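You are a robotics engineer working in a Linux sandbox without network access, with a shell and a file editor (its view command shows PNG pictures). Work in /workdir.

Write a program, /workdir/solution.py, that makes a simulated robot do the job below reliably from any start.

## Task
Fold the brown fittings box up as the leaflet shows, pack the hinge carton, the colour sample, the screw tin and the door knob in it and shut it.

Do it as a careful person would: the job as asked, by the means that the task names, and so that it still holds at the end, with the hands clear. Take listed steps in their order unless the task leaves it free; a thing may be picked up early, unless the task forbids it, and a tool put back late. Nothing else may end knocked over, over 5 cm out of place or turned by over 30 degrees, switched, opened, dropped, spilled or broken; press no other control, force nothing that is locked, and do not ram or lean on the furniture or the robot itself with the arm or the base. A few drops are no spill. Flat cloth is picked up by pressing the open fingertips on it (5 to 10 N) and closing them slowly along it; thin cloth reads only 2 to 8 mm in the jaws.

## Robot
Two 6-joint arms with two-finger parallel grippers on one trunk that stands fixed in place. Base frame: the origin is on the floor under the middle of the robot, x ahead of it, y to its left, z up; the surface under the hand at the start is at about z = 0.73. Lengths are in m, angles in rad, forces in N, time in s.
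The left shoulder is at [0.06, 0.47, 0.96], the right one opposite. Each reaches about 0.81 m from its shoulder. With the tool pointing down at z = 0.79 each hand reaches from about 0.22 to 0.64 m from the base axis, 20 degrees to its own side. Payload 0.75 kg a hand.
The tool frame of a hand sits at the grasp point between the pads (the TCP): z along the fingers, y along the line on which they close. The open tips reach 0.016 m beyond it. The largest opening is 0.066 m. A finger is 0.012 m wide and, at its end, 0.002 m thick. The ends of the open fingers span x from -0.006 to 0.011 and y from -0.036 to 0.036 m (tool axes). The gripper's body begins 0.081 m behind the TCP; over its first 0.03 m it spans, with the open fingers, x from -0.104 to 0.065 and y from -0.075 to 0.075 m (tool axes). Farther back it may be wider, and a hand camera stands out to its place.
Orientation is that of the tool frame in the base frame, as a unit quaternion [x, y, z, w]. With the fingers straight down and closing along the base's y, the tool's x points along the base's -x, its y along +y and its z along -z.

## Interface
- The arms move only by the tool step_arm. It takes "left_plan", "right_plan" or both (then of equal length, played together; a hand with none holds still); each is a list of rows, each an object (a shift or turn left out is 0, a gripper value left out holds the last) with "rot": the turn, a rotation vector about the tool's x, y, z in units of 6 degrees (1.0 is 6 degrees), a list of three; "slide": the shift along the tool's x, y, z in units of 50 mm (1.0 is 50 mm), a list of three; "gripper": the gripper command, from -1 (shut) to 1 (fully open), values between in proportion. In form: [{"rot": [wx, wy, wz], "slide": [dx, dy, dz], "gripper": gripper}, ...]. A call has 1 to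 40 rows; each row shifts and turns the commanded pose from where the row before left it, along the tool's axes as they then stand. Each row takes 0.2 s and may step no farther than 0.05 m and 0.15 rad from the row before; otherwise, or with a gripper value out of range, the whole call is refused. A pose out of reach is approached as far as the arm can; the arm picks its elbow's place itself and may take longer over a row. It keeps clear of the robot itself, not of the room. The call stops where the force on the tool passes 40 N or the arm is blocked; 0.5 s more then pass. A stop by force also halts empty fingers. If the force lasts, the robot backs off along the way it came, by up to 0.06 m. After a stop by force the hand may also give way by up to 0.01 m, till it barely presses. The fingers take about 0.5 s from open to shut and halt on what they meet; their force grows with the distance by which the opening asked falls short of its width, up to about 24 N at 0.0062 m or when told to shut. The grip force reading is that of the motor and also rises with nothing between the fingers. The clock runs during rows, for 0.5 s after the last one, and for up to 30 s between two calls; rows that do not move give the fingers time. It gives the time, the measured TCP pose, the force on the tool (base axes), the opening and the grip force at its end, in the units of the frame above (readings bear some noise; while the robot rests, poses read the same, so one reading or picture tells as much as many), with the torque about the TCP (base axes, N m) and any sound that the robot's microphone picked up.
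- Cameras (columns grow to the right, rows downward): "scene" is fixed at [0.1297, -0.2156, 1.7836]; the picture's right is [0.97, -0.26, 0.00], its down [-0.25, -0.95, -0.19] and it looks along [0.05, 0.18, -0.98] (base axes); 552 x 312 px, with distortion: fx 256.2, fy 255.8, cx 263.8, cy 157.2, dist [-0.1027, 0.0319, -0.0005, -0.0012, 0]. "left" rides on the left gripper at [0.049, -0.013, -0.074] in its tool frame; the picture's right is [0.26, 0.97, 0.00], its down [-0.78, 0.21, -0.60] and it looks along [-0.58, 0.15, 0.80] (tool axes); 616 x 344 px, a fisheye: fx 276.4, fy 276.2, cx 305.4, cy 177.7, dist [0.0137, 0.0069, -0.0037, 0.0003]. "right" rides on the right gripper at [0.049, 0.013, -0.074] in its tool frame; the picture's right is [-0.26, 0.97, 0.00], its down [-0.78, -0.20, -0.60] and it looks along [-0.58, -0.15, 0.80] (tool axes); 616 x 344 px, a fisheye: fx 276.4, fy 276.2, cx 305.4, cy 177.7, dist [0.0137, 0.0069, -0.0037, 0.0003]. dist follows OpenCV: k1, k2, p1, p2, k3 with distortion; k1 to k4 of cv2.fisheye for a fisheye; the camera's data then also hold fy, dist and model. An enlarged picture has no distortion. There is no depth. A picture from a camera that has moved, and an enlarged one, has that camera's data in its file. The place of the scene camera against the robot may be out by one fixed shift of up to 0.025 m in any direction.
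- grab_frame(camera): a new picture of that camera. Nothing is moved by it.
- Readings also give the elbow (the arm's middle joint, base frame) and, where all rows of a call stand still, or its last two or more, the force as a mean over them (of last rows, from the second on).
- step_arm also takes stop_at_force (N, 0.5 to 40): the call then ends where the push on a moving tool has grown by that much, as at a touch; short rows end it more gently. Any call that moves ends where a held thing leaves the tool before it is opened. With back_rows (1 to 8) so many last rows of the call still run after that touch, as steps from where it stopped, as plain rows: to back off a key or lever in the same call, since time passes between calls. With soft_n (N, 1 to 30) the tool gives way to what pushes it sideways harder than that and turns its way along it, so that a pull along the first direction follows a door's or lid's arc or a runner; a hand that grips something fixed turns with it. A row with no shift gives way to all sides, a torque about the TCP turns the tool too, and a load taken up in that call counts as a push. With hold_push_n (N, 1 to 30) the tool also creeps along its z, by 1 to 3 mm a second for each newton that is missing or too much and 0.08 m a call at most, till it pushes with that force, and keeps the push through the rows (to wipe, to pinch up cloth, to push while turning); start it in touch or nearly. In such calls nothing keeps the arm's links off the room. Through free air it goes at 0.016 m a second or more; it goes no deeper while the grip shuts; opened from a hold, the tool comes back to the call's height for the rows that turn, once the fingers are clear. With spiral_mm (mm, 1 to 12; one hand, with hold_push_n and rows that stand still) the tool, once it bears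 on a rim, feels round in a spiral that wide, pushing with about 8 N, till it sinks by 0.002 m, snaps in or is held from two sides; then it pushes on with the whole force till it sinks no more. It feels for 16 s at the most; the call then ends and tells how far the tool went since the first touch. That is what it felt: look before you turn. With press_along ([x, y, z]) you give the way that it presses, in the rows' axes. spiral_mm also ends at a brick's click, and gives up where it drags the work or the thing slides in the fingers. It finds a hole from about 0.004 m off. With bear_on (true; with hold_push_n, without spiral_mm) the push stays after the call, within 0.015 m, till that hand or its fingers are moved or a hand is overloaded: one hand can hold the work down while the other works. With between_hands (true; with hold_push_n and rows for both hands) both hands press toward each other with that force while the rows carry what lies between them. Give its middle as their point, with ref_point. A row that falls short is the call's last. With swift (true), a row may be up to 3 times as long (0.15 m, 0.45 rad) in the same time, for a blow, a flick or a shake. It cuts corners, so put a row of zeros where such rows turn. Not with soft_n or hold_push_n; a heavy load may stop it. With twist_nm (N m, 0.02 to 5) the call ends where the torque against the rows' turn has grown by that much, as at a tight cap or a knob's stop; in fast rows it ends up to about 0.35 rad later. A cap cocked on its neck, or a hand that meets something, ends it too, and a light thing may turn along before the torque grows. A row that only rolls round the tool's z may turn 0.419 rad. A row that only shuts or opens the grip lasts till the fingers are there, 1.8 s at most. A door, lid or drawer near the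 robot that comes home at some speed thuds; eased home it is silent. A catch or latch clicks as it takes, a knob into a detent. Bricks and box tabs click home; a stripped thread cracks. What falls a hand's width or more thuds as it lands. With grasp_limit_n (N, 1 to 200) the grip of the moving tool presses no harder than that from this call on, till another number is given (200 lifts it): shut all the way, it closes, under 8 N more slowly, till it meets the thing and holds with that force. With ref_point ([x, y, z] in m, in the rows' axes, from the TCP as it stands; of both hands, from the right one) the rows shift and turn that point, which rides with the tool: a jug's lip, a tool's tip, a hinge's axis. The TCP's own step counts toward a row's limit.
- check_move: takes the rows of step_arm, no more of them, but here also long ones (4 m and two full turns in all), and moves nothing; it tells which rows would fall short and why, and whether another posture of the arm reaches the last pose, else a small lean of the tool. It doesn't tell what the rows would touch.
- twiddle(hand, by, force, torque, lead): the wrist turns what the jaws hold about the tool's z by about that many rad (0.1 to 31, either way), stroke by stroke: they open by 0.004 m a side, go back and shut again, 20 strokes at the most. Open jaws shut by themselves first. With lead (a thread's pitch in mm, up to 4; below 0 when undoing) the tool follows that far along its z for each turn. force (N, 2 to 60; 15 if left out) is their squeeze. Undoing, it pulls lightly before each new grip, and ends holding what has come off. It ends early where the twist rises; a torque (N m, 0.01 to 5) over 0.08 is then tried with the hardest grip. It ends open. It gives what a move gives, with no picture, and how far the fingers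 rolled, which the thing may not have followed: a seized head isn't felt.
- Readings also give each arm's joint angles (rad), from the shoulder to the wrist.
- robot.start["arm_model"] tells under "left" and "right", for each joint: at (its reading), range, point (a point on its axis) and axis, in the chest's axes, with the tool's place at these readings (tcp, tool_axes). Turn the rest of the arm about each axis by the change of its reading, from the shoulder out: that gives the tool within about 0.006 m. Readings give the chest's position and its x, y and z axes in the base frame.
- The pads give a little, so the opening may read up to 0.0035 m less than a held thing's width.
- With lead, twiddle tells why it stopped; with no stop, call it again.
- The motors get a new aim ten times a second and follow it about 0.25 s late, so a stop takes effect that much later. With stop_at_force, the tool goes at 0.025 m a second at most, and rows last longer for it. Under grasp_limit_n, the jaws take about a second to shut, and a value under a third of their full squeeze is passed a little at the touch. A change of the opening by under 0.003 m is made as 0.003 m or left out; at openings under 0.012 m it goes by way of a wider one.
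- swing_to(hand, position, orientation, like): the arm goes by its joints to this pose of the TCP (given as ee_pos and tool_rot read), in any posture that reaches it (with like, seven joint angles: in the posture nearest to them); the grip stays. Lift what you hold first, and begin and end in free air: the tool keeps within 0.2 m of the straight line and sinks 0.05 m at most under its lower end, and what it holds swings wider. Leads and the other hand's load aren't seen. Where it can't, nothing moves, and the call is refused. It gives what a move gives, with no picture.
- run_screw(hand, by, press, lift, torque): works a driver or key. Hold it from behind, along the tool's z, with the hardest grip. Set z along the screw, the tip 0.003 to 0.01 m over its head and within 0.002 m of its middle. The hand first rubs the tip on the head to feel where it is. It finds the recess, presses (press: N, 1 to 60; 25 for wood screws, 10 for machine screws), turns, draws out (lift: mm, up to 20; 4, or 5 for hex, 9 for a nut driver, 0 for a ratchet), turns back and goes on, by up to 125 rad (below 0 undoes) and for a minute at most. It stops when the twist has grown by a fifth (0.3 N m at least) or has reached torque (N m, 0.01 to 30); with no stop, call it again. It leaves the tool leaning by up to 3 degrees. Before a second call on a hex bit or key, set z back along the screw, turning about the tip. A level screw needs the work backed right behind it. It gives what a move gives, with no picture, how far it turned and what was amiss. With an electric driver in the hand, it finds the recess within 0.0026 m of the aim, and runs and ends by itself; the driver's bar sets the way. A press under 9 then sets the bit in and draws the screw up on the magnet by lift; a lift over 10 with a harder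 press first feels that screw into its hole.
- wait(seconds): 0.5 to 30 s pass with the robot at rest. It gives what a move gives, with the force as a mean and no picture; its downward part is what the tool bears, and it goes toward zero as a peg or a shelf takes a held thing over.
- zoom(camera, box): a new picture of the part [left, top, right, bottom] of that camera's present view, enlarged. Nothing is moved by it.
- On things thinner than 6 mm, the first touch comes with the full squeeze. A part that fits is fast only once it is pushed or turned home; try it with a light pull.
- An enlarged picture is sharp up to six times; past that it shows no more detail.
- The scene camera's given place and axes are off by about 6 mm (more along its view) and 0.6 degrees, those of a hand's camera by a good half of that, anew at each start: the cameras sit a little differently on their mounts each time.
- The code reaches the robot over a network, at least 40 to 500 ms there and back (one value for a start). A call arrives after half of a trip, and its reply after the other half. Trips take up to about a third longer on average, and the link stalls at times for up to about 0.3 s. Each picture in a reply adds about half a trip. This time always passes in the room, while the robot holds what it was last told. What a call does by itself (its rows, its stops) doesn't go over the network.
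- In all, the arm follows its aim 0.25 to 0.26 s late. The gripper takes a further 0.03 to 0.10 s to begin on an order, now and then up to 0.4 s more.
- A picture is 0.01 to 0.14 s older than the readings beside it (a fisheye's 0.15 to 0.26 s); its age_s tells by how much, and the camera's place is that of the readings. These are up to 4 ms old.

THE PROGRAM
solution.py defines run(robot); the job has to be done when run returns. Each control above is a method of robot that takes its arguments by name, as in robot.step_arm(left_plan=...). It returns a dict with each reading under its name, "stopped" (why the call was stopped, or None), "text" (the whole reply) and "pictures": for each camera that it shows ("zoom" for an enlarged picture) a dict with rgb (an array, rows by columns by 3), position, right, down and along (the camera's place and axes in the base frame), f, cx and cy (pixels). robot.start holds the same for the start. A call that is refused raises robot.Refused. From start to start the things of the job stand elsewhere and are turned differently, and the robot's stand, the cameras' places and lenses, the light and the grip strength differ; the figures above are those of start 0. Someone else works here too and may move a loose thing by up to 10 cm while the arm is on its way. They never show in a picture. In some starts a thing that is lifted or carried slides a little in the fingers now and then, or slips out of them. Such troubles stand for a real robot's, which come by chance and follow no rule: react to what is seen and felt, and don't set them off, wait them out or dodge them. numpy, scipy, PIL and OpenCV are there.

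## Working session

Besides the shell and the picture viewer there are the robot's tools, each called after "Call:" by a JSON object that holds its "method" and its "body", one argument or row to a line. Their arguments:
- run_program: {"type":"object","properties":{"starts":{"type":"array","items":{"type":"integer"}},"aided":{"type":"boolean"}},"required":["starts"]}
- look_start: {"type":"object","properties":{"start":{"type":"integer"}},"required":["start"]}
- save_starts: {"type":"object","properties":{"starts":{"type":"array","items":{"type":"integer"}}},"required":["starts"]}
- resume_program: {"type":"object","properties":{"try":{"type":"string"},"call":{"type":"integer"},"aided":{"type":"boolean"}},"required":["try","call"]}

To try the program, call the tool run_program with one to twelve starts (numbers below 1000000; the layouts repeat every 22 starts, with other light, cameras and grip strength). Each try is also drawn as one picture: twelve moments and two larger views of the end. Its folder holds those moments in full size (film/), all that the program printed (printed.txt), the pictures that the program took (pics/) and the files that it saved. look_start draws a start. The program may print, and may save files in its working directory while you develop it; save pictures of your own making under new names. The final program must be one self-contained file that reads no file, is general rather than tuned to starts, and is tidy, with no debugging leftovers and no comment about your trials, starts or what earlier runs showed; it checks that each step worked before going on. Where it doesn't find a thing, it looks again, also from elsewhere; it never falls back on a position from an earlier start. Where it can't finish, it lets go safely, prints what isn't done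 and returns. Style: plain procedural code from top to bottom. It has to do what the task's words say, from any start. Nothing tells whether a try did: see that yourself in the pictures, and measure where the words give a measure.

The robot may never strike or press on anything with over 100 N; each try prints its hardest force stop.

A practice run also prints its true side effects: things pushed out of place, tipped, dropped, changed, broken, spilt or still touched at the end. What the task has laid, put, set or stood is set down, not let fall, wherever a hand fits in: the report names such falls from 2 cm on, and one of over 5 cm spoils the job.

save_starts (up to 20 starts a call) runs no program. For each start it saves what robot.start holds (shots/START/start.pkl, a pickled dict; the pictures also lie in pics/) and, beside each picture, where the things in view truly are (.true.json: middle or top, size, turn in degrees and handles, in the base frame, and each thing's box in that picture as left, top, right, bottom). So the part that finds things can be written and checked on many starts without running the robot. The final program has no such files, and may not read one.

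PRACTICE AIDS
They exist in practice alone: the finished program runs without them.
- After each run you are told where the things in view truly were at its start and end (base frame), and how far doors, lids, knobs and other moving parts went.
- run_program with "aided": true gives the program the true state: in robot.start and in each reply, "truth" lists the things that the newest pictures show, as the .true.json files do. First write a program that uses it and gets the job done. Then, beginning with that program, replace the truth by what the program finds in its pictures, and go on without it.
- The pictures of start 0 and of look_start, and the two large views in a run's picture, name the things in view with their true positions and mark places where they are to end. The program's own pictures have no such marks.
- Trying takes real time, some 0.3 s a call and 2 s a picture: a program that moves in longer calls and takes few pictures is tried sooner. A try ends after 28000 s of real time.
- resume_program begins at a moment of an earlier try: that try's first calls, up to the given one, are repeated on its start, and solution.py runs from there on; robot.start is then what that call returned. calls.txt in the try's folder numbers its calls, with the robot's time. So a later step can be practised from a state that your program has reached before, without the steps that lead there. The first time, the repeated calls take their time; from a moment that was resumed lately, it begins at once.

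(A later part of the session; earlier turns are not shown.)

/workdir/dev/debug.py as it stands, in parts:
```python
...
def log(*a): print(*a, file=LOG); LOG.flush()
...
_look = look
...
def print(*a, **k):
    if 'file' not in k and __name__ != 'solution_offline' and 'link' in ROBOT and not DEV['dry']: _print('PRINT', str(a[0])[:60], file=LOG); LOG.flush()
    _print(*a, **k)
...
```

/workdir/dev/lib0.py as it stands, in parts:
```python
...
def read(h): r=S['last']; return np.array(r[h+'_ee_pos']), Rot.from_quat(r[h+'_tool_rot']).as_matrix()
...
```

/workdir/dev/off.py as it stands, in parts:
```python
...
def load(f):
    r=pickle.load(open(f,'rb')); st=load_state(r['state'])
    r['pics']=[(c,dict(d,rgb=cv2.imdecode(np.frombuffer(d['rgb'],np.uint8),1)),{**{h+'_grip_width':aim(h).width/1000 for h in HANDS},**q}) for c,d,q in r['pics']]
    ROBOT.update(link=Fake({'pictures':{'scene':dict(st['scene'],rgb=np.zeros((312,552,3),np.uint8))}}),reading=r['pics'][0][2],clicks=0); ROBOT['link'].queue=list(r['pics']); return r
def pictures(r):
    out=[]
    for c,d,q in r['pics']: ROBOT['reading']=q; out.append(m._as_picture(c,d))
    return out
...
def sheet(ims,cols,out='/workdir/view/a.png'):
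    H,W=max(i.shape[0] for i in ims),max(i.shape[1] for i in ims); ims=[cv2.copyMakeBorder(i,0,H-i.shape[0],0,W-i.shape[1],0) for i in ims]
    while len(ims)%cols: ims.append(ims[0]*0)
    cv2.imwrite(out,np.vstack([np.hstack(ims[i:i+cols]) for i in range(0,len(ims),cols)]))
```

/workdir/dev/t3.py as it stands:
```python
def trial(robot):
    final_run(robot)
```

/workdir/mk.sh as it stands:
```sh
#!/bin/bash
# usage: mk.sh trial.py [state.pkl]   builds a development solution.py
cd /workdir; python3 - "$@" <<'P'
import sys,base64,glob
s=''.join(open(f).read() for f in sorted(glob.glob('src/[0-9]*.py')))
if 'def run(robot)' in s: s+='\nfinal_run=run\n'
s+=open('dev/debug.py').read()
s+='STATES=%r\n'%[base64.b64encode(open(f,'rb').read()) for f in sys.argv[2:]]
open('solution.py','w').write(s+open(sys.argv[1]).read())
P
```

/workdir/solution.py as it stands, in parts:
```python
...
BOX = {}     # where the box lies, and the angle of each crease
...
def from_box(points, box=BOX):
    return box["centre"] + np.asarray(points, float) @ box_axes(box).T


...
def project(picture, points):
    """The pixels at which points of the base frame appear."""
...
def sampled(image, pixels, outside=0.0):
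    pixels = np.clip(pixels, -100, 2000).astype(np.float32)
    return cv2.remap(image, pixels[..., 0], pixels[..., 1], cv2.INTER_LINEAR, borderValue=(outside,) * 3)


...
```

```bash
cd /workdir && cat src/4_survey.py
```

```text
# ---------------------------------------------------------------- finding the box and calibrating

WORK_MIDDLE = np.array([440.0, 0.0, TABLE])

# Where each hand looks at its own end of the blank: u, v toward that end, distance, tilt, sway and twist.
CALIBRATION_VIEWS = ((0, 10, 330, 0, 5, 0), (-60, 30, 230, -10, -12, -60), (-50, 30, 230, 10, 0, -135),
                     (70, 30, 210, 20, 25, -70), (-20, 50, 200, 15, 45, 20), (70, 30, 220, 20, 15, 80),
                     (-60, 30, 210, 0, 10, 125), (-80, 40, 200, -15, 30, 40))


def begin(robot):
    ROBOT.update(link=robot, reading=robot.start, clicks=0)
    CAMERA["scene"] = {"error": np.zeros(6)}
    BOX.clear()
    PLACES.clear()
    for hand in HANDS:
        ARM[hand] = {"offsets": np.zeros(6)}
        restart_from_here(hand, OPEN)
        tool, camera = actual(hand), given_camera(robot.start["pictures"][hand])
        CAMERA[hand] = {"mount": Pose(tool.R.T @ (camera.p - tool.p), tool.R.T @ camera.R)}


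def stand_aside(choice=0):
    """Takes both hands back to where they hide least from the scene camera, or to the next best place."""
    eye = given_camera(ROBOT["link"].start["pictures"]["scene"]).p

    def hiding(hand, pose):
        view = {"position": eye, "spheres": arm_spheres(hand, inverse(hand, pose), OPEN)}
        return round(behind_robot(view, plane_grid(WORK_MIDDLE, 260, 20)).mean(), 1)

    ways = {}
    for hand in HANDS:
        points = np.array([(70.0, 190, 1010), (200, 480, 1010)]) * (1, side_of(hand), 1)
        poses = [Pose(point, natural(hand, point), OPEN) for point in points]
        ways[hand] = route(hand, sorted(poses, key=lambda pose: hiding(hand, pose))[choice], 260)
    move(ways)


def in_sight(distance):
    """The point of the tool's frame, at a distance from the hand's camera, that the fingers do not hide."""
    return np.array([49 - 0.36 * distance, 0, distance - 74])


def align_scene_camera(picture):
    """Corrects the scene camera so that it shows the blank where BOX has it."""
    given = given_camera(ROBOT["link"].start["pictures"]["scene"])
    fit_model([picture], dict(BOX), NAMES, {}, (20, 12, 8, 5, 3, 2), (0.01, 0.01, 0.01), (15, 0.6))
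    CAMERA["scene"]["error"] = np.array([*(picture["position"] - given.p),
                                         *rotation_vector(picture["axes"] @ given.R.T)])


def find_blank():
    """Finds the flat blank with the scene camera."""
    for choice in (0, 1, 0):
        stand_aside(choice)
        box = {"centre": WORK_MIDDLE, "heading": 1.0, "angles": dict.fromkeys(NAMES[1:], 0.0)}
        box = search_box(zoom_on(WORK_MIDDLE + np.outer((1, -1), 330 * V), 260), box, 300, range(0, 360, 3))
        picture = zoom_on(np.vstack(outlines(box)), 45)
        try:
            learn_colours(picture, box)
        except RuntimeError:
            continue
        fit_model([picture], box, NAMES, {}, (20, 12, 8, 5, 3), (30, 30, 5), (10, 0.3))
        if matches([picture], box, NAMES):
            BOX.update(box)
            return align_scene_camera(picture)
    raise RuntimeError("the flat box is not to be found")


def sighting(hand, first):
    """The hand camera's pose against the blank as its picture shows it, with a weighting. None if unclear."""
    picture, box = take(hand), dict(BOX)
    if first:
        box = search_box(picture, box, 70, range(-8, 9, 2))
        learn_colours(picture, box)
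    information = fit_model([picture], box, NAMES, {}, (30, 20, 12, 8, 5, 3, 2), (0.01, 0.01, 0.01), (15, 3))
    if not matches([picture], box, NAMES):
        return None
    covariance = np.linalg.inv(information[3:, 3:]) + np.diag(np.repeat((0.5, 0.12), 3) ** 2)
    back = turn(UP, -box["heading"])
    return (hand, picture["joints"], Pose(back @ (picture["position"] - box["centre"]), back @ picture["axes"]),
            np.linalg.cholesky(np.linalg.inv(covariance)).T)


def adjust_arms(sightings, box, mounts):
    """Finds the joint offsets, camera mounts and place of the blank that best explain the sightings."""
    play = np.array([20, 20, 2] + ([0.015, 0.01, 0.015, 0.035, 0.035, 0.035] + [3] * 3 + [0.35] * 3) * 2)

    def unpacked(x):
        values = dict(zip(HANDS, (x * play)[3:].reshape(2, 12)))
        return (box["centre"] + (*(x * play)[:2], 0), box["heading"] + x[2] * play[2],
                {hand: (y[:6], Pose(mounts[hand].p + y[6:9], rotation(y[9:]) @ mounts[hand].R))
                 for hand, y in values.items()})

    def misfit(x):
        centre, heading, arms = unpacked(x)
        errors, ahead = [x], turn(UP, heading)
        for hand, q, seen, weighting in sightings:
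            camera = hand_camera(hand, q, *arms[hand])
            error = weighting @ (*(camera.p - centre - ahead @ seen.p), *rotation_vector(camera.R @ (ahead @ seen.R).T))
            errors.append(error / (1 + error @ error / 25) ** 0.35)
        return np.concatenate(errors)

    centre, heading, arms = unpacked(least_squares(misfit, np.zeros(len(play)), ftol=1e-5).x)
    BOX.update(centre=centre, heading=heading)
    for hand, (offsets, mount) in arms.items():
        q = ARM[hand]["q"] + offsets - ARM[hand]["offsets"]
        ARM[hand].update(offsets=offsets, q=q, aim=forward(hand, q)._replace(width=aim(hand).width))
        CAMERA[hand]["mount"] = mount


def calibration_pose(hand, u, v, distance, tilt, sway, twist):
    target = from_box((u, 110 + v if end_of(hand) > 0 else -230 - v, 0))
    R = natural(hand, target) @ turn(V, -tilt) @ turn(U, sway * side_of(hand)) @ turn(UP, twist * side_of(hand))
    return raised(hand, Pose(target - R @ in_sight(distance), R, OPEN), 80)


def calibrate():
    """Learns from views of the flat blank how far the arms and cameras lie from where they are read."""
    mounts = {hand: CAMERA[hand]["mount"] for hand in HANDS}
    for _ in range(3):
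        find_blank()
        box, sightings = dict(BOX), []
        for view in CALIBRATION_VIEWS:
            poses = {hand: calibration_pose(hand, *view) for hand in HANDS}
            poses = {hand: pose for hand, pose in poses.items() if awkwardness(hand, pose) < 1}
            if poses:
                move({hand: route(hand, pose, 80) for hand, pose in poses.items()}, still=2)
                seen = [sighting(hand, all(s[0] != hand for s in sightings)) for hand in poses]
                sightings += filter(None, seen)
                adjust_arms(sightings, box, mounts)
        stand_aside()
        picture = zoom_on(np.vstack(outlines(box)), 45)
        if matches([picture], box, NAMES) and all(sum(s[0] == hand for s in sightings) >= 5 for hand in HANDS):
            ahead = turn(UP, BOX["heading"] - box["heading"])
            picture.update(position=BOX["centre"] + ahead @ (picture["position"] - box["centre"]),
                           axes=ahead @ picture["axes"])
            return align_scene_camera(picture)
    raise RuntimeError("the cameras and arms cannot be brought to agree")


# ---------------------------------------------------------------- finding the things to pack

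# Size, colour, gripping force, and the place in the box: away from the robot and toward its left.
Item = namedtuple("Item", "size colour force place")
ITEMS = {"hinge carton": Item((82, 46, 23), "blue", 10, (36, -25)),
         "colour sample": Item((66, 44, 18), "black", 10, (-36, -32)),
         "screw tin": Item((43, 43, 21), "red", 12, (-36, 36)),
         "door knob": Item((30, 30, 23), "brass", 12, (36, 42))}

# Where a thing is, and its length, width and height as it rests there.
Place = namedtuple("Place", "centre heading size")


def is_round(size):
    return size[0] == size[1]


def ways_to_rest(name):
    """The sizes of a thing that lies flat and, unless it is round, that stands on its edge or on its end."""
    long, wide, high = flat = ITEMS[name].size
    return [flat] if is_round(flat) else [flat, (long, high, wide), (wide, high, long)]


def footprint(centre, heading, size):
    if is_round(size):
        return centre + np.array([level(a) for a in range(0, 360, 20)]) * size[0] / 2
    corners = np.array([(1, 1, 0), (-1, 1, 0), (-1, -1, 0), (1, -1, 0)]) * size / 2
    return centre + corners @ turn(UP, -heading)


def likeness(colours, kind):
    """From 0 to 1, how far each of the colours is of the kind."""
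    red, green, blue = cv2.split(colours)
    warm, yellow = (red - green) / (red + green + 8), (green - blue) / (green + blue + 8)
    cold = (blue - red) / (blue + red + 8)
    light = np.log(colours.mean(2) + 8)
    measure = {"blue": (cold - 0.08) / 0.12, "red": (warm - yellow - 0.08) / 0.1, "brass": (yellow - warm - 0.18) / 0.1,
               "black": np.minimum((np.percentile(light, 75) - light - 0.2) / 0.25, (0.2 - np.abs(cold)) / 0.06)}
    return np.clip(measure[kind], 0, 1)


def search_item(picture, name, size, middle, radius, cell):
    """How well a thing matches the picture at its best within a radius of a point, and its place there."""
    middle, window = np.array([*middle[:2], TABLE + size[2] / 2]), 75
    grid = plane_grid(middle, radius + window, cell)
    like = likeness(sampled(picture["colour"], project(picture, grid)), ITEMS[name].colour)
    allowed = (length(grid - middle) <= radius) & (grid[..., 0] > 190) & ~behind_robot(picture, grid)
    best = -1.0, Place(middle, 0.0, size)
    for heading in [0] if is_round(size) else np.arange(0, 180, 3 * cell):
        layers = [footprint(middle + UP * size[2] * t, heading, size) for t in np.linspace(-0.5, 0.5, 9)]
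        mask = shadow_mask(picture, layers, middle, window, cell)
        rim = mask & grown(1 - mask, 9 / cell)
        score = mean_under(like, rim) - mean_under(like, grown(mask, 9 / cell) - mask)
        if ITEMS[name].colour == "black":  # it bears a white label
            label = shadow_mask(picture, [middle + (layers[-1] - middle) * (0.35, 0.35, 1)], middle, window, cell)
            score -= 0.3 * mean_under(like, label)
        score = np.where(allowed, score, -1)
        if score.max() > best[0]:
            best = score.max(), Place(grid.reshape(-1, 3)[score.argmax()], float(heading), size)
    return best


def spot_item(picture, name, middle, radius, fallen=False):
    """Notes in PLACES where the picture shows the thing, if it does. Unless it has fallen, it lies flat."""
    found = []
    for size in ways_to_rest(name) if fallen else [ITEMS[name].size]:
        rough = search_item(picture, name, size, middle, radius, 3)[1]
        found.append(search_item(picture, name, size, rough.centre, 12, 1))
    score, place = max(found, key=lambda match: match[0])
    seen = score > (0.2 if is_round(place.size) else 0.45)
    if seen:
        PLACES[name] = place
    return seen


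def view_from_above(middle):
    """A picture from the nearer hand, held high over a place on the table."""
    hand = HANDS[int(middle[1] < 0)]
    R = natural(hand, middle)
    move({hand: route(hand, raised(hand, Pose(middle - R @ in_sight(400), R, OPEN), 260), 260)}, still=2)
    return take(hand)


def survey(names):
    """Looks for things all over the table: with the scene camera, then from elsewhere with the hands'."""
    stand_aside()
    missing = list(names)
    for y in (300, -370, 0):
        middle = WORK_MIDDLE + y * V
        picture = zoom_on(middle[None], 300) if missing else None
        missing = [name for name in missing if not spot_item(picture, name, middle, 310)]
    for y, x in itertools.product((400, 150, -150, -450), (330, 550)):
        if missing:
            middle = np.array([x, y, TABLE])
            picture = view_from_above(middle)
            missing = [name for name in missing if not spot_item(picture, name, middle, 220)]
            stand_aside()
    if missing:
        raise RuntimeError(f"not to be found: {', '.join(missing)}")
```

```bash
cd /workdir && cat /tmp/q13.py | head -40; sed -n 8,28p runs/099_start195/log.txt | cut -c1-200; sed -n 120,200p dev/debug.py | cut -c1-220
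```

```text
import sys; sys.path.insert(0,'/workdir/dev'); from off import *
ims=[]
for f in sorted(glob.glob('/workdir/runs/%s/rec_*_look.pkl'%sys.argv[1])):
    n=pickle.load(open(f,'rb'))['state']['n']
    if int(sys.argv[2])<=n<=int(sys.argv[3]):
        r=load(f); print(f,n,[c for c,_,_ in r['pics']],r['groups'])
        ps=pictures(r); ps=[p for i,p in enumerate(ps) if i==0 or p['camera']!='scene'][:3]
        s,box=interpreted(ps,BOX,r['groups']); print('merit %.2f'%s,[np.round(agreement([p],box,NAMES),1).tolist() for p in ps],{k:round(v) for k,v in box['angles'].items() if 'ear' not in k}, r['truth'] and {k:v for k,v in r['truth']['angles'].items() if 'ear' not in k})
        ims+=[drawn(p,box,0.85) for p in ps]
        while len(ims)%3: ims.append(ims[-1]*0)
sheet(ims,3)
   spot screw tin left [545. 349.] err [ 1. -1.] 0
>> drag_blank call 54 t93
#58 t99 look box 438 97 95.4 err 3.0 -1.4 0.4 
#68 t119 look box 397 42 90.7 err 2.3 -1.5 -0.3 
>> fold_side_-1 call 68 t119
#72 t123 look box 397 42 90.6 err 2.0 -2.2 -0.4 
#82 t143 look box 398 43 90.6 err 2.0 -1.9 -0.4 ns=0(0.0)
#90 t159 look box 397 42 90.5 err 2.5 -2.7 -0.5 ns=2(0.1)
#101 t177 look box 398 43 90.5 err 2.5 -1.9 -0.5 ns=2(0.0)
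#107 t190 look box 397 43 90.5 err 2.5 -1.7 -0.5 ns=2(0.0)
>> drag_blank call 107 t190
#111 t194 look box 398 44 90.5 err 3.5 -1.2 -0.5 
#121 t213 look box 389 33 91.6 err 1.7 -1.6 -0.4 
#126 t222 look box 389 33 91.6 err 2.3 -1.6 -0.4 nfe=-4(0.0) ns=26(0.0) nbe=-9(0.0)
>> fold_side_-1 call 126 t222
#130 t226 look box 388 33 91.6 err 0.8 -1.8 -0.4 nfe=-4(0.0) ns=23(0.0) nbe=-8(0.0)
#143 t249 look box 389 32 91.5 err 0.7 -1.7 0.5 nfe=-4(0.0) ns=24(14.8) nbe=-6(0.0)
#163 t293 look box 391 32 91.1 err 2.0 -1.5 0.1 nfe=-4(-19.8) ns=89(88.0) nbe=-7(-19.7)
#168 t302 look box 392 33 91.2 err 2.8 -1.4 0.2 nfe=-17(-19.8) ns=89(88.0) nbe=-20(-19.7)
>> fold_side_1 call 168 t302
#172 t307 look box 391 33 91.1 err 1.9 -1.3 0.1 
    for k, v in out.items(): m[k] = min(m.get(k, 1e9), v)
def report(tag):
    if DEV['dry']: log('==', tag, {k: round(v) for k, v in DEV.pop('min', {}).items() if v < 18}, 'rows', DEV.pop('rows', 0))
_move = move
def move(ways, pace=35, turning=8, closing=30, still=0, **options):
    if not DEV['dry']: return _move(ways, pace, turning, closing, still, **options)
    rows = {h: in_rows(aim(h), way, pace, turning, closing) for h, way in ways.items()}; n = max(map(len, rows.values()))
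    for i in range(n):
        for h, poses in rows.items():
            pose = poses[min(i, len(poses) - 1)]; q = inverse(h, pose, ARM[h]['q'])
            if np.abs(q - ARM[h]['q']).max() > 0.35: log('   jump', h, q - ARM[h]['q'], [f.name + ':%d' % f.lineno for f in traceback.extract_stack()[-3:-1]], i, n, to_box(pose.p).round(), round(length(to_wrist(h, pose))
            ARM[h].update(q=q, aim=pose)
        watch()
    DEV['rows'] = DEV.get('rows', 0) + n + still + 3
    ROBOT['reading'] = {h + k: v for h in HANDS for k, v in (('_joint angles', np.insert(ARM[h]['q'] - ARM[h]['offsets'], 2, 0)), ('_grip_width', max(aim(h).width, DEV.get('held', 2)) / 1000), ('_wrist_force', np.zeros(3
_wait = wait
def wait(seconds):
    if not DEV['dry']: _wait(seconds)
def run(robot):
    try: trial(robot if DEV['dry'] else Link(robot))
    except Exception: log(traceback.format_exc()[-900:])
    log('END t%.0f calls %d cpu %.0f' % (DEV.get('t', 0), DEV['n'], time.process_time()))

def traced(name, tag=None):
    f = globals()[name]
    def g(*a, **k):
        label = name + ''.join('_%s' % str(x).replace(' ', '') for x in a if isinstance(x, (int, str)) and x not in HANDS)
        if not DEV['dry']:
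            DEV['marks'] = DEV.get('marks', 0) + 1; pickle.dump(plain(snapshot()), open('state_%d.pkl' % DEV['n'], 'wb')); log('>>', label, 'call', DEV['n'], 't%.0f' % DEV['t'])
        return f(*a, **k)
    globals()[name] = g
for _n in ('park', 'lay_flat', 'retrieve', 'drag_blank', 'fold_side', 'fold_ear', 'bend_wall_top', 'raise_front', 'roll_front_over', 'press_tabs_home', 'raise_back', 'carry_box', 'fold_wing', 'fold_flap', 'pack', 'shut_l
_print = print
def print(*a, **k):
    if 'file' not in k and __name__ != 'solution_offline' and 'link' in ROBOT and not DEV['dry']: _print('PRINT', str(a[0])[:60], file=LOG); LOG.flush()
    _print(*a, **k)
def peek(tag, names, h=None, part=TIP):
    if DEV['dry'] or 'truth' not in ROBOT['link'].start: return
    ROBOT['link'].grab_frame(camera='scene'); t = true_box(0)
    log('   peek', tag, *['%s=%.0f' % (short(n), t['angles'][n]) for n in names if t and n in t['angles']], *(('tip', whereabouts(h, part)) if h else ()))
```

```bash
cd /workdir && cat src/3_sight.py
```

```text
# ---------------------------------------------------------------- pictures

def project(picture, points):
    """The pixels at which points of the base frame appear."""
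    x, y, z = np.moveaxis((points - picture["position"]) @ picture["axes"], -1, 0)
    k = picture["dist"]
    if picture["model"] == "fisheye":
        radius = np.hypot(x, y) + 1e-9
        t = np.arctan2(radius, z)
        scale = t * (1 + k[0] * t ** 2 + k[1] * t ** 4 + k[2] * t ** 6 + k[3] * t ** 8) / radius
        scale = np.where(t < 1.15, scale, 1e3)
    else:
        squared = (x * x + y * y) / (z * z)
        scale = (1 + k[0] * squared + k[1] * squared ** 2 + k[4] * squared ** 3) / z
    return np.stack([picture["cx"] + picture["f"] * x * scale, picture["cy"] + picture["fy"] * y * scale], -1)


def sampled(image, pixels, outside=0.0):
    pixels = np.clip(pixels, -100, 2000).astype(np.float32)
    return cv2.remap(image, pixels[..., 0], pixels[..., 1], cv2.INTER_LINEAR, borderValue=(outside,) * 3)


def given_camera(data):
    """Place and axes of a camera as the robot gives them."""
    left, _, right = np.linalg.svd(np.column_stack([data["right"], data["down"], data["along"]]))
    return Pose(np.array(data["position"]) * 1000, left @ right)


def hand_camera(hand, q, offsets, mount):
    tool = forward(hand, q + offsets)
    return Pose(tool.p + tool.R @ mount.p, tool.R @ mount.R)


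def arm_spheres(hand, q, width, fingers_only=False):
    """Centres and radii of spheres that cover an arm."""
    axes, (start, _, elbow, wrist, _, _), tool = links(hand, q)
    bend = start + turn(axes[1], -np.degrees(ELBOW_BEND)) @ (elbow - start)
    parts = [(0, sign * (width / 2 + y), z, radius) for sign in (1, -1) for y, z, radius in (
        (2, 10, 7), (5, -2, 12), (9, -18, 18), (15, -40, 27), (28, -62, 30))]
    spheres = []
    if not fingers_only:
        spheres += [(*centre, 65) for centre in (start - 70 * UP, *np.linspace(start, bend, 6), elbow)]
        spheres += [(*centre, 45) for centre in np.linspace(elbow, wrist, 9)]
        parts += [(0, 0, -160, 50), (0, -40, -95, 50), (0, 40, -95, 50), (-85, 0, -115, 45), (50, 0, -85, 42)]
    return np.array(spheres + [(*(tool.p + tool.R @ part[:3]), part[3]) for part in parts])


def behind_robot(picture, points):
    """Which of the points the arms or their stand hide from the camera."""
    eye = picture["position"]
    ray, centres = unit(points - eye), picture["spheres"][:, :3] - eye
    along = ray @ centres.T
    arms = np.any((dot(centres, centres) - along ** 2 < picture["spheres"][:, 3] ** 2) & (along > 0), axis=-1)
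    return arms | (eye[0] < STAND[0]) & (np.cross(STAND - eye, ray)[..., 1] > 0)


def as_picture(camera, data):
    """A picture with its calibrated camera, and with how brown and how light each pixel is."""
    colour = cv2.GaussianBlur(data["rgb"].astype(np.float32), (0, 0), 0.8)
    red, green, blue = cv2.split(colour)
    spheres = [arm_spheres(hand, joints(hand) + ARM[hand]["offsets"], opening(hand), hand == camera) for hand in HANDS]
    picture = {"camera": camera, "colour": colour, "spheres": np.vstack(spheres),
               "brown": (red - green) / (red + green + 8) + 0.4 * (green - blue) / (green + blue + 8),
               "light": np.log(colour.mean(2) + 8), "model": data.get("model"), "dist": data.get("dist", np.zeros(5)),
               "f": data["f"], "fy": data.get("fy", data["f"]), "cx": data["cx"], "cy": data["cy"]}
    picture["dark"] = (picture["light"] < np.percentile(picture["light"], 80) - 0.7).astype(np.float32)
    if camera == "scene":
        given, error = given_camera(data), CAMERA[camera]["error"]
        picture.update(position=given.p + error[:3], axes=rotation(error[3:]) @ given.R)
    else:
        place = hand_camera(camera, joints(camera), ARM[camera]["offsets"], CAMERA[camera]["mount"])
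        picture.update(position=place.p, axes=place.R, joints=joints(camera))
    return picture


def take(camera):
    return as_picture(camera, call("grab_frame", camera=camera)["pictures"][camera])


def zoom_on(points, margin):
    """The part of the scene camera's view that holds the points, enlarged."""
    scene = as_picture("scene", ROBOT["link"].start["pictures"]["scene"])
    pixels = project(scene, np.vstack([points + margin * level(heading) for heading in range(0, 360, 45)]))
    size = np.array(scene["light"].shape[::-1])
    extent = size * min(1, max(np.ptp(pixels, axis=0) / size))
    corner = np.clip((pixels.min(0) + pixels.max(0) - extent) / 2, 0, size - extent)
    reply = call("zoom", camera="scene", box=[*corner.tolist(), *(corner + extent).tolist()])
    return as_picture("scene", reply["pictures"]["zoom"])


def plane_grid(middle, radius, cell):
    """Level points round a middle: columns run along x and rows along y."""
    span = np.arange(-int(radius / cell), int(radius / cell) + 1) * cell
    return middle + np.stack([*np.meshgrid(span, span), np.zeros((len(span), len(span)))], -1)


def shadow_mask(picture, polygons, middle, radius, cell):
    """What the polygons cover of the plane grid, as the camera sees them."""
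    eye, half = picture["position"], int(radius / cell)
    mask = np.zeros((2 * half + 1, 2 * half + 1), np.uint8)
    for polygon in polygons:
        cast = eye + (polygon - eye) * ((middle[2] - eye[2]) / (polygon[:, 2:] - eye[2]))
        cv2.fillPoly(mask, [np.round(((cast - middle)[:, :2] / cell + half) * 16).astype(np.int32)], 1, shift=4)
    return mask


def grown(mask, cells):
    return cv2.dilate(mask, cv2.getStructuringElement(cv2.MORPH_ELLIPSE, (2 * int(cells) + 1,) * 2))


def mean_under(image, mask):
    """The mean of the image under the mask, for every place of the mask's middle."""
    return cv2.filter2D(image, -1, mask.astype(np.float32) / mask.sum(), borderType=cv2.BORDER_CONSTANT)


# ---------------------------------------------------------------- following the box

FAIR, GOOD = 0.2, 0.3  # merits of a match between the box's model and the pictures


def flat_map():
    """The number of the panel, from 1, at each millimetre of the flat blank."""
    labels = np.zeros((720, 320), np.uint8)
    for number, panel in enumerate(PANELS.values(), 1):
        cv2.fillPoly(labels, [np.round((panel.outline + (160, 360)) * 16).astype(np.int32)], number, shift=4)
    return labels


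FLAT_MAP = flat_map()


def panel_at(flat):
    cell = np.round(np.clip(flat[..., :2] + (160, 360), 0, (319, 719))).astype(int)
    return FLAT_MAP[cell[..., 1], cell[..., 0]].astype(int) - 1


def rim_samples():
    """Points along each panel's rim on both faces, with the way outward, the face and the panel's number."""
    samples = []
    for number, panel in enumerate(PANELS.values()):
        corners = np.insert(panel.outline, 2, CARD / 2, axis=1)
        following = np.roll(corners, -1, axis=0)
        sense = np.sign(np.cross(corners, following)[:, 2].sum())
        for a, b in zip(corners, following):
            count = int(length(b - a) / 6) if length(b - a) > 12 else 0
            for i, face in itertools.product(range(count), (1, -1)):
                samples.append((*(a + (b - a) * (i + 0.5) / count + face * UP * CARD / 2),
                                *np.cross(unit(b - a), UP) * sense, face, number))
    samples = np.array(samples)
    return samples[:, :3], samples[:, 3:6], samples[:, 6], samples[:, 7].astype(int)


RIM_POINT, RIM_OUTWARD, RIM_FACE, RIM_PANEL = rim_samples()
RIM_CUT = panel_at(RIM_POINT + 3.5 * RIM_OUTWARD) < 0


def first_hits(rotations, shifts, eye, points):
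    """For rays from the eye through points: the first panel met, and how far along, as a share of the way."""
    start = np.einsum("kji,kj->ki", rotations, eye - shifts)
    ray = (points - eye) @ rotations
    share = (CARD / 2 - start[:, 2:]) / np.where(np.abs(ray[..., 2]) < 1e-6, 1e-6, ray[..., 2])
    met = panel_at(start[:, None] + share[..., None] * ray) == np.arange(len(NAMES))[:, None]
    share = np.where(met & (share > 0), share, np.inf)
    return share.argmin(0), share.min(0)


def visible_edges(picture, box, names):
    """The rim samples of these panels that should show as edges in the picture."""
    frames = panel_frames(box["angles"])
    rotations, shifts = (np.array(part) for part in zip(*frames.values()))
    eye = to_box(picture["position"], box)
    chosen = np.isin(RIM_PANEL, [NAMES.index(name) for name in names])
    panel = RIM_PANEL[chosen]
    point = np.einsum("nij,nj->ni", rotations[panel], RIM_POINT[chosen]) + shifts[panel]
    outward = np.einsum("nij,nj->ni", rotations[panel], RIM_OUTWARD[chosen])
    face = rotations[panel][:, :, 2] * RIM_FACE[chosen, None]
    ray, tangent = unit(point - eye), np.cross(outward, face)
    contour = (dot(face, ray) < 0) != (dot(outward, ray) < 0)
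    ridge = (dot(face, ray) < 0) & (dot(outward, ray) < -0.3) & RIM_CUT[chosen]
    away = unit(np.cross(tangent, ray))
    away *= np.sign(dot(away, outward + face))[:, None]
    behind, depth = first_hits(rotations, shifts, eye, point + 2.5 * away)
    gap = np.abs(dot(point - shifts[behind], rotations[behind][:, :, 2]) - CARD / 2)
    free = contour & np.isinf(depth)
    shown = free | contour & (depth > 1) & (gap > 4) | ridge & (depth > 1)
    shown &= (1 - first_hits(rotations, shifts, eye, point)[1]) * length(point - eye) < 3
    pixel, aside, along = (project(picture, from_box(point + step, box)) for step in (0, away, tangent))
    normal = unit(along - pixel)[:, ::-1] * (1, -1)
    scale = dot(aside - pixel, normal)
    shown &= np.all((pixel > 3) & (pixel < np.array(picture["light"].shape[::-1]) - 4), axis=1)
    shown &= ~behind_robot(picture, from_box(point, box))
    edges = {"panel": panel, "point": point, "away": away, "pixel": pixel, "free": free, "scale": np.abs(scale),
             "normal": normal * np.sign(scale)[:, None], "weight": np.minimum(1, length(along - pixel))}
    return {key: value[shown] for key, value in edges.items()}


def edge_strength(picture, edges, reach):
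    """How much the picture looks like each edge, at half pixels up to the reach to both sides of it.

    Against the room an edge is where the card's colour ends, against other card where the light changes.
    Also tells where there is no card, and where dark parts of the robot may be in the way.
    """
    offsets = np.arange(-reach - 2, reach + 2.1, 0.5)
    pixels = edges["pixel"][:, None] + offsets[:, None] * edges["normal"][:, None]
    colours = CAMERA[picture["camera"]]
    card = (sampled(picture["brown"], pixels) - colours["table"]) / (colours["card"] - colours["table"])
    light = sampled(picture["light"], pixels)
    dark = ((sampled(picture["dark"], pixels, 1) > 0.3) & (card < 0.6)).astype(np.uint8)
    hidden = cv2.dilate(dark, np.ones((1, 13), np.uint8))[:, 4:-4] > 0
    card = np.clip(card, -0.3, 1.5)
    inside, outside = card[:, :-8], card[:, 8:]
    shading = np.abs(light[:, :-8] - light[:, 8:]) / 0.35 * (np.minimum(inside, outside) > 0.5)
    strength = np.where(edges["free"][:, None], (inside - outside) * (outside < 0.7), shading)
    return strength * ~hidden, (inside < 0.4) & ~hidden, hidden


def agreement(pictures, box, names, play=0):
    """The evidence for the panels' edges being within the play of where the model has them, and how much was seen."""
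    evidence = seen = 0.0
    reach = 6 if play else 1
    astray = np.maximum(0, np.abs(np.arange(-reach, reach + 0.1, 0.5)) - 1)
    for picture in pictures:
        edges = visible_edges(picture, box, names)
        if len(edges["point"]):
            strength, bare, hidden = edge_strength(picture, edges, reach)
            near = np.clip(1 - astray / (1e-6 + play * edges["scale"][:, None]), 0, 1)
            weight = edges["weight"] * ~(hidden * near).any(1) * np.where(edges["free"], 1, 0.6)
            evidence += weight @ ((np.clip(strength, 0, 1) * near).max(1) - 0.3 - 0.4 * (bare | (near < 0.5)).all(1))
            seen += weight.sum()
    return evidence, seen


def edge_equations(picture, box, names, creases, reach):
    """The pixels by which edges lie off the model, and how these follow the box, its creases and the camera."""
    edges = visible_edges(picture, box, names)
    if not len(edges["point"]):
        return np.zeros((0, 9 + len(creases))), np.zeros(0), np.zeros(0)
    strength = edge_strength(picture, edges, reach)[0]
    rows, best = np.arange(len(strength)), np.clip(strength.argmax(1), 1, strength.shape[1] - 2)
    before, peak, after = (strength[rows, best + i] for i in (-1, 0, 1))
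    fine = np.clip((before - after) / np.minimum(before - 2 * peak + after, -1e-6) / 2, -1, 1)
    found = (peak > 0.35) & (peak >= np.maximum(before, after)) & (np.minimum(before, after) > 0)
    if reach > 4:
        found &= edges["free"]
    point, away, frames = edges["point"], edges["away"], panel_frames(box["angles"])
    outward = away @ box_axes(box).T
    columns = [outward[:, 0], outward[:, 1], np.cross(from_box(point, box) - box["centre"], outward)[:, 2] / 57.3]
    for name in creases:
        R, shift = frames[name]
        pivot, axis = R @ (PANELS[name].crease + UP * CARD / 2) + shift, R @ np.cross(PANELS[name].outward, UP)
        carried = np.isin(edges["panel"], [NAMES.index(other_name) for other_name in carried_by(name)])
        columns.append(carried * dot(np.cross(axis, point - pivot), away) / 57.3)
    columns += [*-outward.T, *np.cross(outward, from_box(point, box) - picture["position"]).T / 57.3]
    spread = np.hypot(0.5 + reach / 8, 0.5 * edges["scale"])
    slopes = np.column_stack(columns) * (edges["scale"] / spread)[:, None]
    weight = edges["weight"] * np.where(edges["free"], 1, 0.3) / 3
    return slopes[found], (((best + fine) / 2 - reach) / spread)[found], weight[found]


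def fit_model(pictures, box, names, creases, reaches, box_play, camera_play):
    """Shifts the box, its creases and the cameras, each within its play, till the edges match the pictures.

    Returns the inverse of the covariance of these changes.
    """
    shared = 3 + len(creases)
    play = np.array([*box_play, *creases.values(), *np.repeat(camera_play, 3).tolist() * len(pictures)], float)
    total = np.zeros(len(play))
    for reach in reaches:
        parts = [edge_equations(picture, box, names, creases, reach) for picture in pictures]
        slopes = np.vstack([np.hstack([part[0][:, :shared], np.kron(np.eye(len(parts))[i], part[0][:, shared:])])
                            for i, part in enumerate(parts)])
        misses, weight = (np.concatenate([part[i] for part in parts]) for i in (1, 2))
        change = np.zeros(len(play))
        for _ in range(5):
            trust = weight / (1 + (misses - slopes @ change) ** 2)
            information = slopes.T @ (slopes * trust[:, None]) + np.diag(play ** -2)
            change = np.linalg.solve(information, slopes.T @ (trust * misses) - total / play ** 2)
        total += change
        box.update(centre=box["centre"] + (*change[:2], 0), heading=box["heading"] + change[2])
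        box["angles"] = {**box["angles"], **{name: box["angles"][name] + c for name, c in zip(creases, change[3:])}}
        for picture, shift in zip(pictures, change[shared:].reshape(-1, 6)):
            picture.update(position=picture["position"] + shift[:3], axes=rotation(shift[3:]) @ picture["axes"])
    return information


def search_box(picture, box, radius, turns):
    """The box laid where its outline best covers what is brown, within a radius and at one of the turns."""
    cell, size = 4, 380
    grid = plane_grid(box["centre"], radius + size, cell)
    pixels = project(picture, grid)
    brown = sampled(picture["brown"], pixels)
    clear = (sampled(picture["dark"], pixels, 1) < 0.3) & ~behind_robot(picture, grid)
    if clear.sum() < 500:
        return dict(box)
    card = np.clip((brown - np.percentile(brown[clear], 25)) / 0.05 - 1.8, -1, 1).astype(np.float32) * clear
    near = length(grid - box["centre"]) <= radius
    best, found = -np.inf, None
    for heading in box["heading"] + np.array(turns):
        mask = shadow_mask(picture, outlines({**box, "heading": heading}), box["centre"], size, cell)
        ring = grown(mask, 25 / cell) - mask
        score = np.where(near, mean_under(card, mask) - mean_under(card, ring), -np.inf)
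        if score.max() > best:
            best, found = score.max(), {**box, "heading": heading, "centre": grid.reshape(-1, 3)[score.argmax()]}
    return found


def learn_colours(picture, box):
    """Notes how brown the flat blank and the table round it are to this camera."""
    grid = plane_grid(box["centre"], 380, 4)
    pixels = project(picture, grid)
    brown = sampled(picture["brown"], pixels)
    clear = (sampled(picture["dark"], pixels, 1) < 0.3) & ~behind_robot(picture, grid)
    mask = shadow_mask(picture, outlines(box), box["centre"], 380, 4)
    card, table = brown[clear & (mask > 0)], brown[clear & (grown(mask, 10) > mask)]
    if min(len(card), len(table)) < 100 or np.median(card) - np.median(table) < 0.06:
        raise RuntimeError("the flat box is not to be seen")
    CAMERA[picture["camera"]].update(card=np.median(card), table=np.median(table))


def merit(pictures, box, names):
    """How well the pictures bear the panels out: the mean evidence for the edges that are seen."""
    evidence, seen = agreement(pictures, box, names)
    return evidence / seen if seen > 15 else -1.0


def matches(pictures, box, names):
    return merit(pictures, box, names) > FAIR


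def scan_creases(pictures, box, ranges, names):
    """Sets a group of creases to the angles, within their ranges, that the pictures bear out best."""
    spacing = 2 if len(ranges) == 1 else 4
    options = [{**box["angles"], **dict(zip(ranges, angles))}
               for angles in itertools.product(*(np.arange(low, high + 1, spacing) for low, high in ranges.values()))]
    box["angles"] = max(options, key=lambda angles: agreement(pictures, {**box, "angles": angles}, names, 8)[0])


def unworked(groups):
    """The panels that hang on none of the creases in the groups."""
    return [name for name in NAMES if not any(name in carried_by(crease) for group in groups for crease in group)]


def interpreted(pictures, guess, groups, slack=1):
    """The merit of the box as the pictures show it near a guess, and that box. Slack gives the cameras more play."""
    pictures, box = [dict(picture) for picture in pictures], dict(guess)
    fit_model(pictures, box, unworked(groups), {}, (14, 8, 5, 3), (10, 10, 3), (0.3 * slack, 0.05 * slack))
    for i, group in enumerate(groups):
        scan_creases(pictures, box, group, set(unworked(groups[i + 1:])).difference(unworked([group])))
    loose = carried_by("back wall") if is_tray() else NAMES[1:]
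    bent = {name: 3 for name in loose if abs(box["angles"][name]) > 3}
    fit_model(pictures, box, NAMES, bent, (3, 2, 2), (2, 2, 1), (0.7, 0.15))
    return merit(pictures, box, NAMES), box


def find_again(pictures, groups):
    """The box as it is found when it has moved, whatever the angles of its creases are within their ranges."""
    ranges, found = groups[0] if groups else {}, []
    for share in np.linspace(0, 1, 7 if ranges else 1):
        angles = {name: low + share * (high - low) for name, (low, high) in ranges.items()}
        box = search_box(pictures[0], {**BOX, "angles": {**BOX["angles"], **angles}}, 130, range(-44, 45, 4))
        fit_model([dict(p) for p in pictures], box, unworked(groups), {}, (14, 8, 5, 3), (10, 10, 3), (0.3, 0.05))
        found.append(box)
    return max(found, key=lambda box: agreement(pictures, box, unworked(groups))[0])


def overview(margin):
    return zoom_on(np.vstack(outlines(BOX)), margin)


def look(*groups, hands=HANDS, scene=None):
    """Brings BOX up to date if the pictures are clear enough, and tells whether they were.

    Each group gives creases that have been worked, with the range that each may be in.
    """
    pictures = [scene or overview(25)] + [take(hand) for hand in hands if not aim(hand).force.any()]
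    results = [interpreted(pictures, BOX, groups)]
    if results[0][0] < GOOD:
        results += [interpreted(pictures, {**BOX, "centre": from_box(shift * V)}, groups, slack)
                    for shift, slack in ((10, 1), (-10, 1), (0, 8))]
        pictures[0] = overview(130)
        results.append(interpreted(pictures, find_again(pictures, groups), groups))
    best, box = max(results, key=lambda result: result[0])
    if best > FAIR:
        BOX.update(box)
    return best > FAIR
```

```bash
cd /workdir && cat dev/off.py | cut -c1-200; cat > /tmp/e1.py <<'P'
import sys; sys.path.insert(0,'/workdir/dev'); from off import *
import re
rows=[]
for d in sorted(glob.glob('/workdir/runs/0[89]*')):
    if not os.path.exists(d+'/log.txt'): continue
    L=open(d+'/log.txt').read().split('\n')
    idx=[i for i,l in enumerate(L) if l.startswith('>> fold_side_-1')]
    if not idx: continue
    res=[]
    for i in idx:
        j=i+1; seq=[]; pos=None
        while j<len(L) and not L[j].startswith('>>'):
            m=re.match(r'#(\d+) t\d+ look box (\S+) (\S+) (\S+) err (\S+) (\S+) (\S+)',L[j])
            if m:
                if pos is None: pos=(float(m[2]),float(m[3]),float(m[4]),float(m[5]))
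                n=re.search(r' ns=(-?\d+)\((\S+)\)',L[j])
                if n: seq.append(n[2])
            elif '!!' in L[j]: seq.append('!!')
            j+=1
        res.append((pos,seq))
    st=int(d.split('start')[1])
    print(d[14:],'L%d'%(st%22),res)
P
python3 /tmp/e1.py | sort -k2,2V | cut -c1-230
```

```text
"""offline helpers"""
import sys,os,pickle,json,glob; os.chdir('/tmp'); sys.path[:0]=['/workdir']
import builtins, solution as m; from solution import *; print=builtins.print
class Fake:
    def __init__(s,start): s.start=start; s.queue=[]
    def next(s,key):
        c,d,r=s.queue.pop(0); ROBOT['reading']=r; return dict(r,pictures={key:d},text='')
    def zoom(s,**k): return s.next('zoom')
    def grab_frame(s,camera): return s.next(camera)
def shot(k):
    s=pickle.load(open(f'/workdir/shots/{k}/start.pkl','rb')); s['truth']=json.load(open(f'/workdir/shots/{k}/pics/000_scene.true.json'))['things']; DEV['truth'].clear(); note(s); return s
def load(f):
    r=pickle.load(open(f,'rb')); st=load_state(r['state'])
    r['pics']=[(c,dict(d,rgb=cv2.imdecode(np.frombuffer(d['rgb'],np.uint8),1)),{**{h+'_grip_width':aim(h).width/1000 for h in HANDS},**q}) for c,d,q in r['pics']]
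    ROBOT.update(link=Fake({'pictures':{'scene':dict(st['scene'],rgb=np.zeros((312,552,3),np.uint8))}}),reading=r['pics'][0][2],clicks=0); ROBOT['link'].queue=list(r['pics']); return r
def pictures(r):
    out=[]
    for c,d,q in r['pics']: ROBOT['reading']=q; out.append(m._as_picture(c,d))
    return out
def drawn(p,box=None,fx=1.0):
    im=cv2.resize(np.clip(p['colour'],0,255).astype(np.uint8)[:,:,::-1],None,fx=fx,fy=fx,interpolation=cv2.INTER_CUBIC)
    if box:
        e=visible_edges(p,box,NAMES)
        if len(e['point']):
            s,b,h=edge_strength(p,e,1)
            for (x,y),fr,st,hi in zip(e['pixel'],e['free'],s.max(1),h.any(1)):
                cv2.circle(im,(int((x+.5)*fx),int((y+.5)*fx)),1,(160,160,160) if hi else (0,0,255) if st<0.35 else (0,255,0) if fr else (255,255,0),-1)
    return im
def sheet(ims,cols,out='/workdir/view/a.png'):
    H,W=max(i.shape[0] for i in ims),max(i.shape[1] for i in ims); ims=[cv2.copyMakeBorder(i,0,H-i.shape[0],0,W-i.shape[1],0) for i in ims]
    while len(ims)%cols: ims.append(ims[0]*0)
    cv2.imwrite(out,np.vstack([np.hstack(ims[i:i+cols]) for i in range(0,len(ims),cols)]))
087_start132 L0 [((396.0, 41.0, 87.6, 3.9), ['17.1', '91.0'])]
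098_start176 L0 [((393.0, 43.0, 88.3, 3.5), ['20.1', '90.9', '90.9'])]
087_start133 L1 [((400.0, -41.0, -90.9, -1.6), ['12.8', '90.3'])]
098_start177 L1 [((399.0, -42.0, -91.4, 0.2), ['16.4', '91.0', '91.0'])]
087_start134 L2 [((398.0, 39.0, 89.8, -1.5), ['15.0', '91.5'])]
098_start178 L2 [((395.0, 41.0, 90.5, -2.0), ['18.0', '88.8', '88.8'])]
087_start135 L3 [((400.0, 35.0, 89.6, -9.0), ['19.4', '92.9'])]
091_start157 L3 [((409.0, 38.0, 87.0, -8.5), ['19.7', '89.7'])]
098_start179 L3 [((404.0, 39.0, 87.1, -7.9), ['20.5', '90.4', '90.4'])]
087_start136 L4 [((390.0, 33.0, 92.1, 0.3), ['19.1', '89.4'])]
098_start180 L4 [((394.0, 34.0, 91.5, -0.5), ['17.7', '89.0', '89.0'])]
099_start180 L4 [((393.0, 33.0, 92.1, -0.3), ['16.7', '89.4', '89.4'])]
087_start137 L5 [((393.0, 34.0, 94.0, -3.1), ['21.1', '87.7'])]
098_start181 L5 [((395.0, 34.0, 93.6, -3.4), ['17.7', '88.4', '88.4'])]
087_start138 L6 [((398.0, -36.0, -90.3, -1.7), ['21.4', '87.8'])]
098_start182 L6 [((398.0, -38.0, -89.7, -0.4), ['17.9', '89.8', '89.8'])]
087_start139 L7 [((395.0, 35.0, 91.1, 2.6), ['21.1', '91.7'])]
089_start29 L7 [((396.0, 38.0, 90.5, 3.5), ['3.8', '22.1', '92.7'])]
098_start183 L7 [((402.0, 37.0, 87.4, 3.5), ['19.9', '90.7', '90.7'])]
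089_start30 L8 [((400.0, 37.0, 91.8, 0.7), ['0.0', '19.2', '90.4'])]
098_start184 L8 [((398.0, 38.0, 92.0, -0.1), ['0.0', '0.0', '0.0', '0.0']), ((382.0, 38.0, 91.9, -1.2), ['21.5', '90.8', '90.8'])]
098_start185 L9 [((395.0, 33.0, 91.7, 1.9), ['0.9', '0.2', '0.5', '0.5']), ((385.0, 34.0, 91.1, 0.8), ['0.5', '19.1', '88.9', '88.9'])]
089_start32 L10 [((391.0, 33.0, 93.7, 1.7), ['21.3', '89.2'])]
094_start164 L10 [((389.0, 34.0, 96.4, 1.4), ['21.0', '90.5'])]
098_start186 L10 [((389.0, 35.0, 96.5, 0.7), ['20.4', '92.1', '92.1'])]
083_start121 L11 [((393.0, 34.0, 89.6, -8.3), ['0.1', '3.8', '23.3'])]
087_start121 L11 [((394.0, 38.0, 88.5, -7.4), ['0.2', '17.5', '87.8'])]
094_start165 L11 [((393.0, 33.0, 90.3, -7.4), ['18.6', '90.0'])]
098_start187 L11 [((391.0, 35.0, 90.7, -7.1), ['8.3', '27.3', '91.4', '91.4'])]
099_start33 L11 [((394.0, 33.0, 90.2, -6.2), ['19.0', '89.2', '89.2'])]
089_start34 L12 [((399.0, 38.0, 88.7, 0.0), ['0.0', '0.3', '0.3', '0.3']), ((387.0, 36.0, 90.3, 0.8), ['0.3', '21.4', '89.1'])]
094_start166 L12 [((398.0, 40.0, 90.4, 1.6), ['0.0', '19.6', '90.0'])]
099_start188 L12 [((398.0, 39.0, 89.8, 0.9), ['21.9', '88.4', '88.4'])]
094_start167 L13 [((391.0, 34.0, 94.7, -2.5), ['16.5', '88.7'])]
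099_start189 L13 [((389.0, 36.0, 94.9, -2.9), ['18.9', '89.7', '89.7'])]
094_start168 L14 [((406.0, -36.0, -88.0, -3.5), ['19.4', '87.7'])]
099_start190 L14 [((403.0, -37.0, -88.2, -1.9), ['20.9', '92.1', '92.1'])]
094_start169 L15 [((393.0, -22.0, -95.9, 4.9), ['19.7', '89.8'])]
099_start191 L15 [((391.0, -25.0, -96.1, 4.0), ['18.3', '88.3', '88.3'])]
087_start126 L16 [((396.0, 36.0, 90.5, 1.8), ['1.0', '0.9', '1.3']), ((389.0, 35.0, 90.1, 2.0), ['23.9', '89.4'])]
089_start148 L16 [((394.0, 36.0, 90.6, 2.7), ['18.2', '90.8'])]
089_start38 L16 [((396.0, 36.0, 90.5, 2.7), ['0.7', '1.1', '1.3', '1.3']), ((385.0, 36.0, 90.8, 2.0), ['1.3', '23.3', '89.3'])]
089_start60 L16 [((397.0, 36.0, 90.2, 2.2), ['0.9', '1.2', '1.3', '1.3']), ((388.0, 35.0, 90.2, 2.5), ['1.3', '21.4', '93.2'])]
094_start170 L16 [((396.0, 34.0, 90.8, 2.0), ['0.3', '0.8', '!!', '1.2']), ((387.0, 39.0, 90.5, 1.5), ['1.2', '18.8', '91.7'])]
099_start192 L16 [((395.0, 35.0, 90.6, 2.7), ['9.0', '90.0', '90.0'])]
094_start171 L17 [((394.0, -38.0, -90.6, -4.2), ['22.5', '90.3'])]
099_start193 L17 [((398.0, -34.0, -90.5, -0.3), ['22.5', '90.2', '90.2'])]
083_start128 L18 [((393.0, 38.0, 91.8, 0.2), ['0.2', '20.5'])]
094_start172 L18 [((394.0, 35.0, 91.9, 1.1), ['10.1', '31.4', '88.8'])]
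099_start194 L18 [((394.0, 36.0, 92.4, 1.1), ['0.2', '4.0', '25.1', '90.7', '90.7'])]
083_start129 L19 [((400.0, 39.0, 90.8, 1.8), ['0.0', '9.0'])]
087_start129 L19 [((400.0, 37.0, 91.0, 2.1), ['18.0', '90.1'])]
089_start41 L19 [((398.0, 40.0, 91.1, 2.5), ['0.2', '0.4', '1.2', '1.2']), ((383.0, 34.0, 91.9, 2.3), ['!!', '1.2']), ((384.0, 34.0, 91.8, 1.9), ['!!', '1.1']), ((384.0, 35.0, 91.9, 2.1), ['18.9', '90.8'])]
094_start173 L19 [((397.0, 42.0, 91.2, 1.2), ['0.0', '0.0', '-0.0', '0.0']), ((386.0, 34.0, 92.2, 1.9), ['0.0', '19.9', '89.6'])]
099_start195 L19 [((397.0, 42.0, 90.6, 2.0), ['0.0', '0.1', '0.0', '0.0']), ((388.0, 33.0, 91.6, 0.8), ['0.0', '14.8', '88.0', '88.0'])]
083_start130 L20 [((391.0, 34.0, 96.4, 3.7), ['1.7', '20.8'])]
094_start174 L20 [((391.0, 33.0, 96.1, 3.0), ['0.3', '21.7', '92.7'])]
099_start196 L20 [((395.0, 32.0, 96.1, 4.5), ['17.7', '89.8', '89.8'])]
087_start131 L21 [((401.0, -43.0, -87.5, -4.0), ['12.8', '91.3'])]
094_start175 L21 [((402.0, -46.0, -87.1, -4.7), ['14.4', '88.6'])]
099_start197 L21 [((392.0, -34.0, -90.7, -5.1), ['14.3', '88.2', '88.2'])]
```

```bash
cd /workdir && ./mk.sh dev/t3.py && cat > /tmp/e2.py <<'P'
import sys; sys.path.insert(0,'/workdir/dev'); from off import *
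import re
ims=[]
for d in sorted(glob.glob('/workdir/runs/09[89]*'),key=lambda d:int(d.split('start')[1])%22):
    L=open(d+'/log.txt').read().split('\n')
    i=[i for i,l in enumerate(L) if l.startswith('>> fold_side_-1')][0]
    n0=int(L[i].split()[3])
    best=None
    for f in sorted(glob.glob(d+'/rec_*_look.pkl')):
        n=pickle.load(open(f,'rb'))['state']['n']
        if n<n0: best=f
    if not best: continue
    r=load(best); p=pictures(r)[0]
    st=pickle.load(open(d+'/state_%d.pkl'%n0,'rb')); BOX.update(st['BOX'])
    uu,vv=np.meshgrid(np.arange(-200,-110,0.5),np.arange(-20,130,0.5),indexing='ij')
    g=from_box(np.stack([uu,vv,0*uu],-1))
    im=np.clip(sampled(p['colour'],project(p,g)),0,255).astype(np.uint8)[::-1,:,::-1].copy()
    for u in range(-190,-120,10):
        y=int((-110-u)*2); cv2.line(im,(146,y),(154,y),(0,0,255),1)
    seq=[]
    for l in L[i+1:]:
        if l.startswith('>>'): break
        n=re.search(r' ns=(-?\d+)\((\S+)\)',l)
        if n: seq.append('%.0f'%float(n[2]))
    cv2.putText(im,'L%d x%.0f %s'%(int(d.split('start')[1])%22,BOX['centre'][0],','.join(seq)),(3,16),0,0.55,(0,0,0),2)
    ims.append(im)
sheet(ims,5)
P
python3 /tmp/e2.py; cp /tmp/clean_100.py solution.py
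```

```text
(no output)
```

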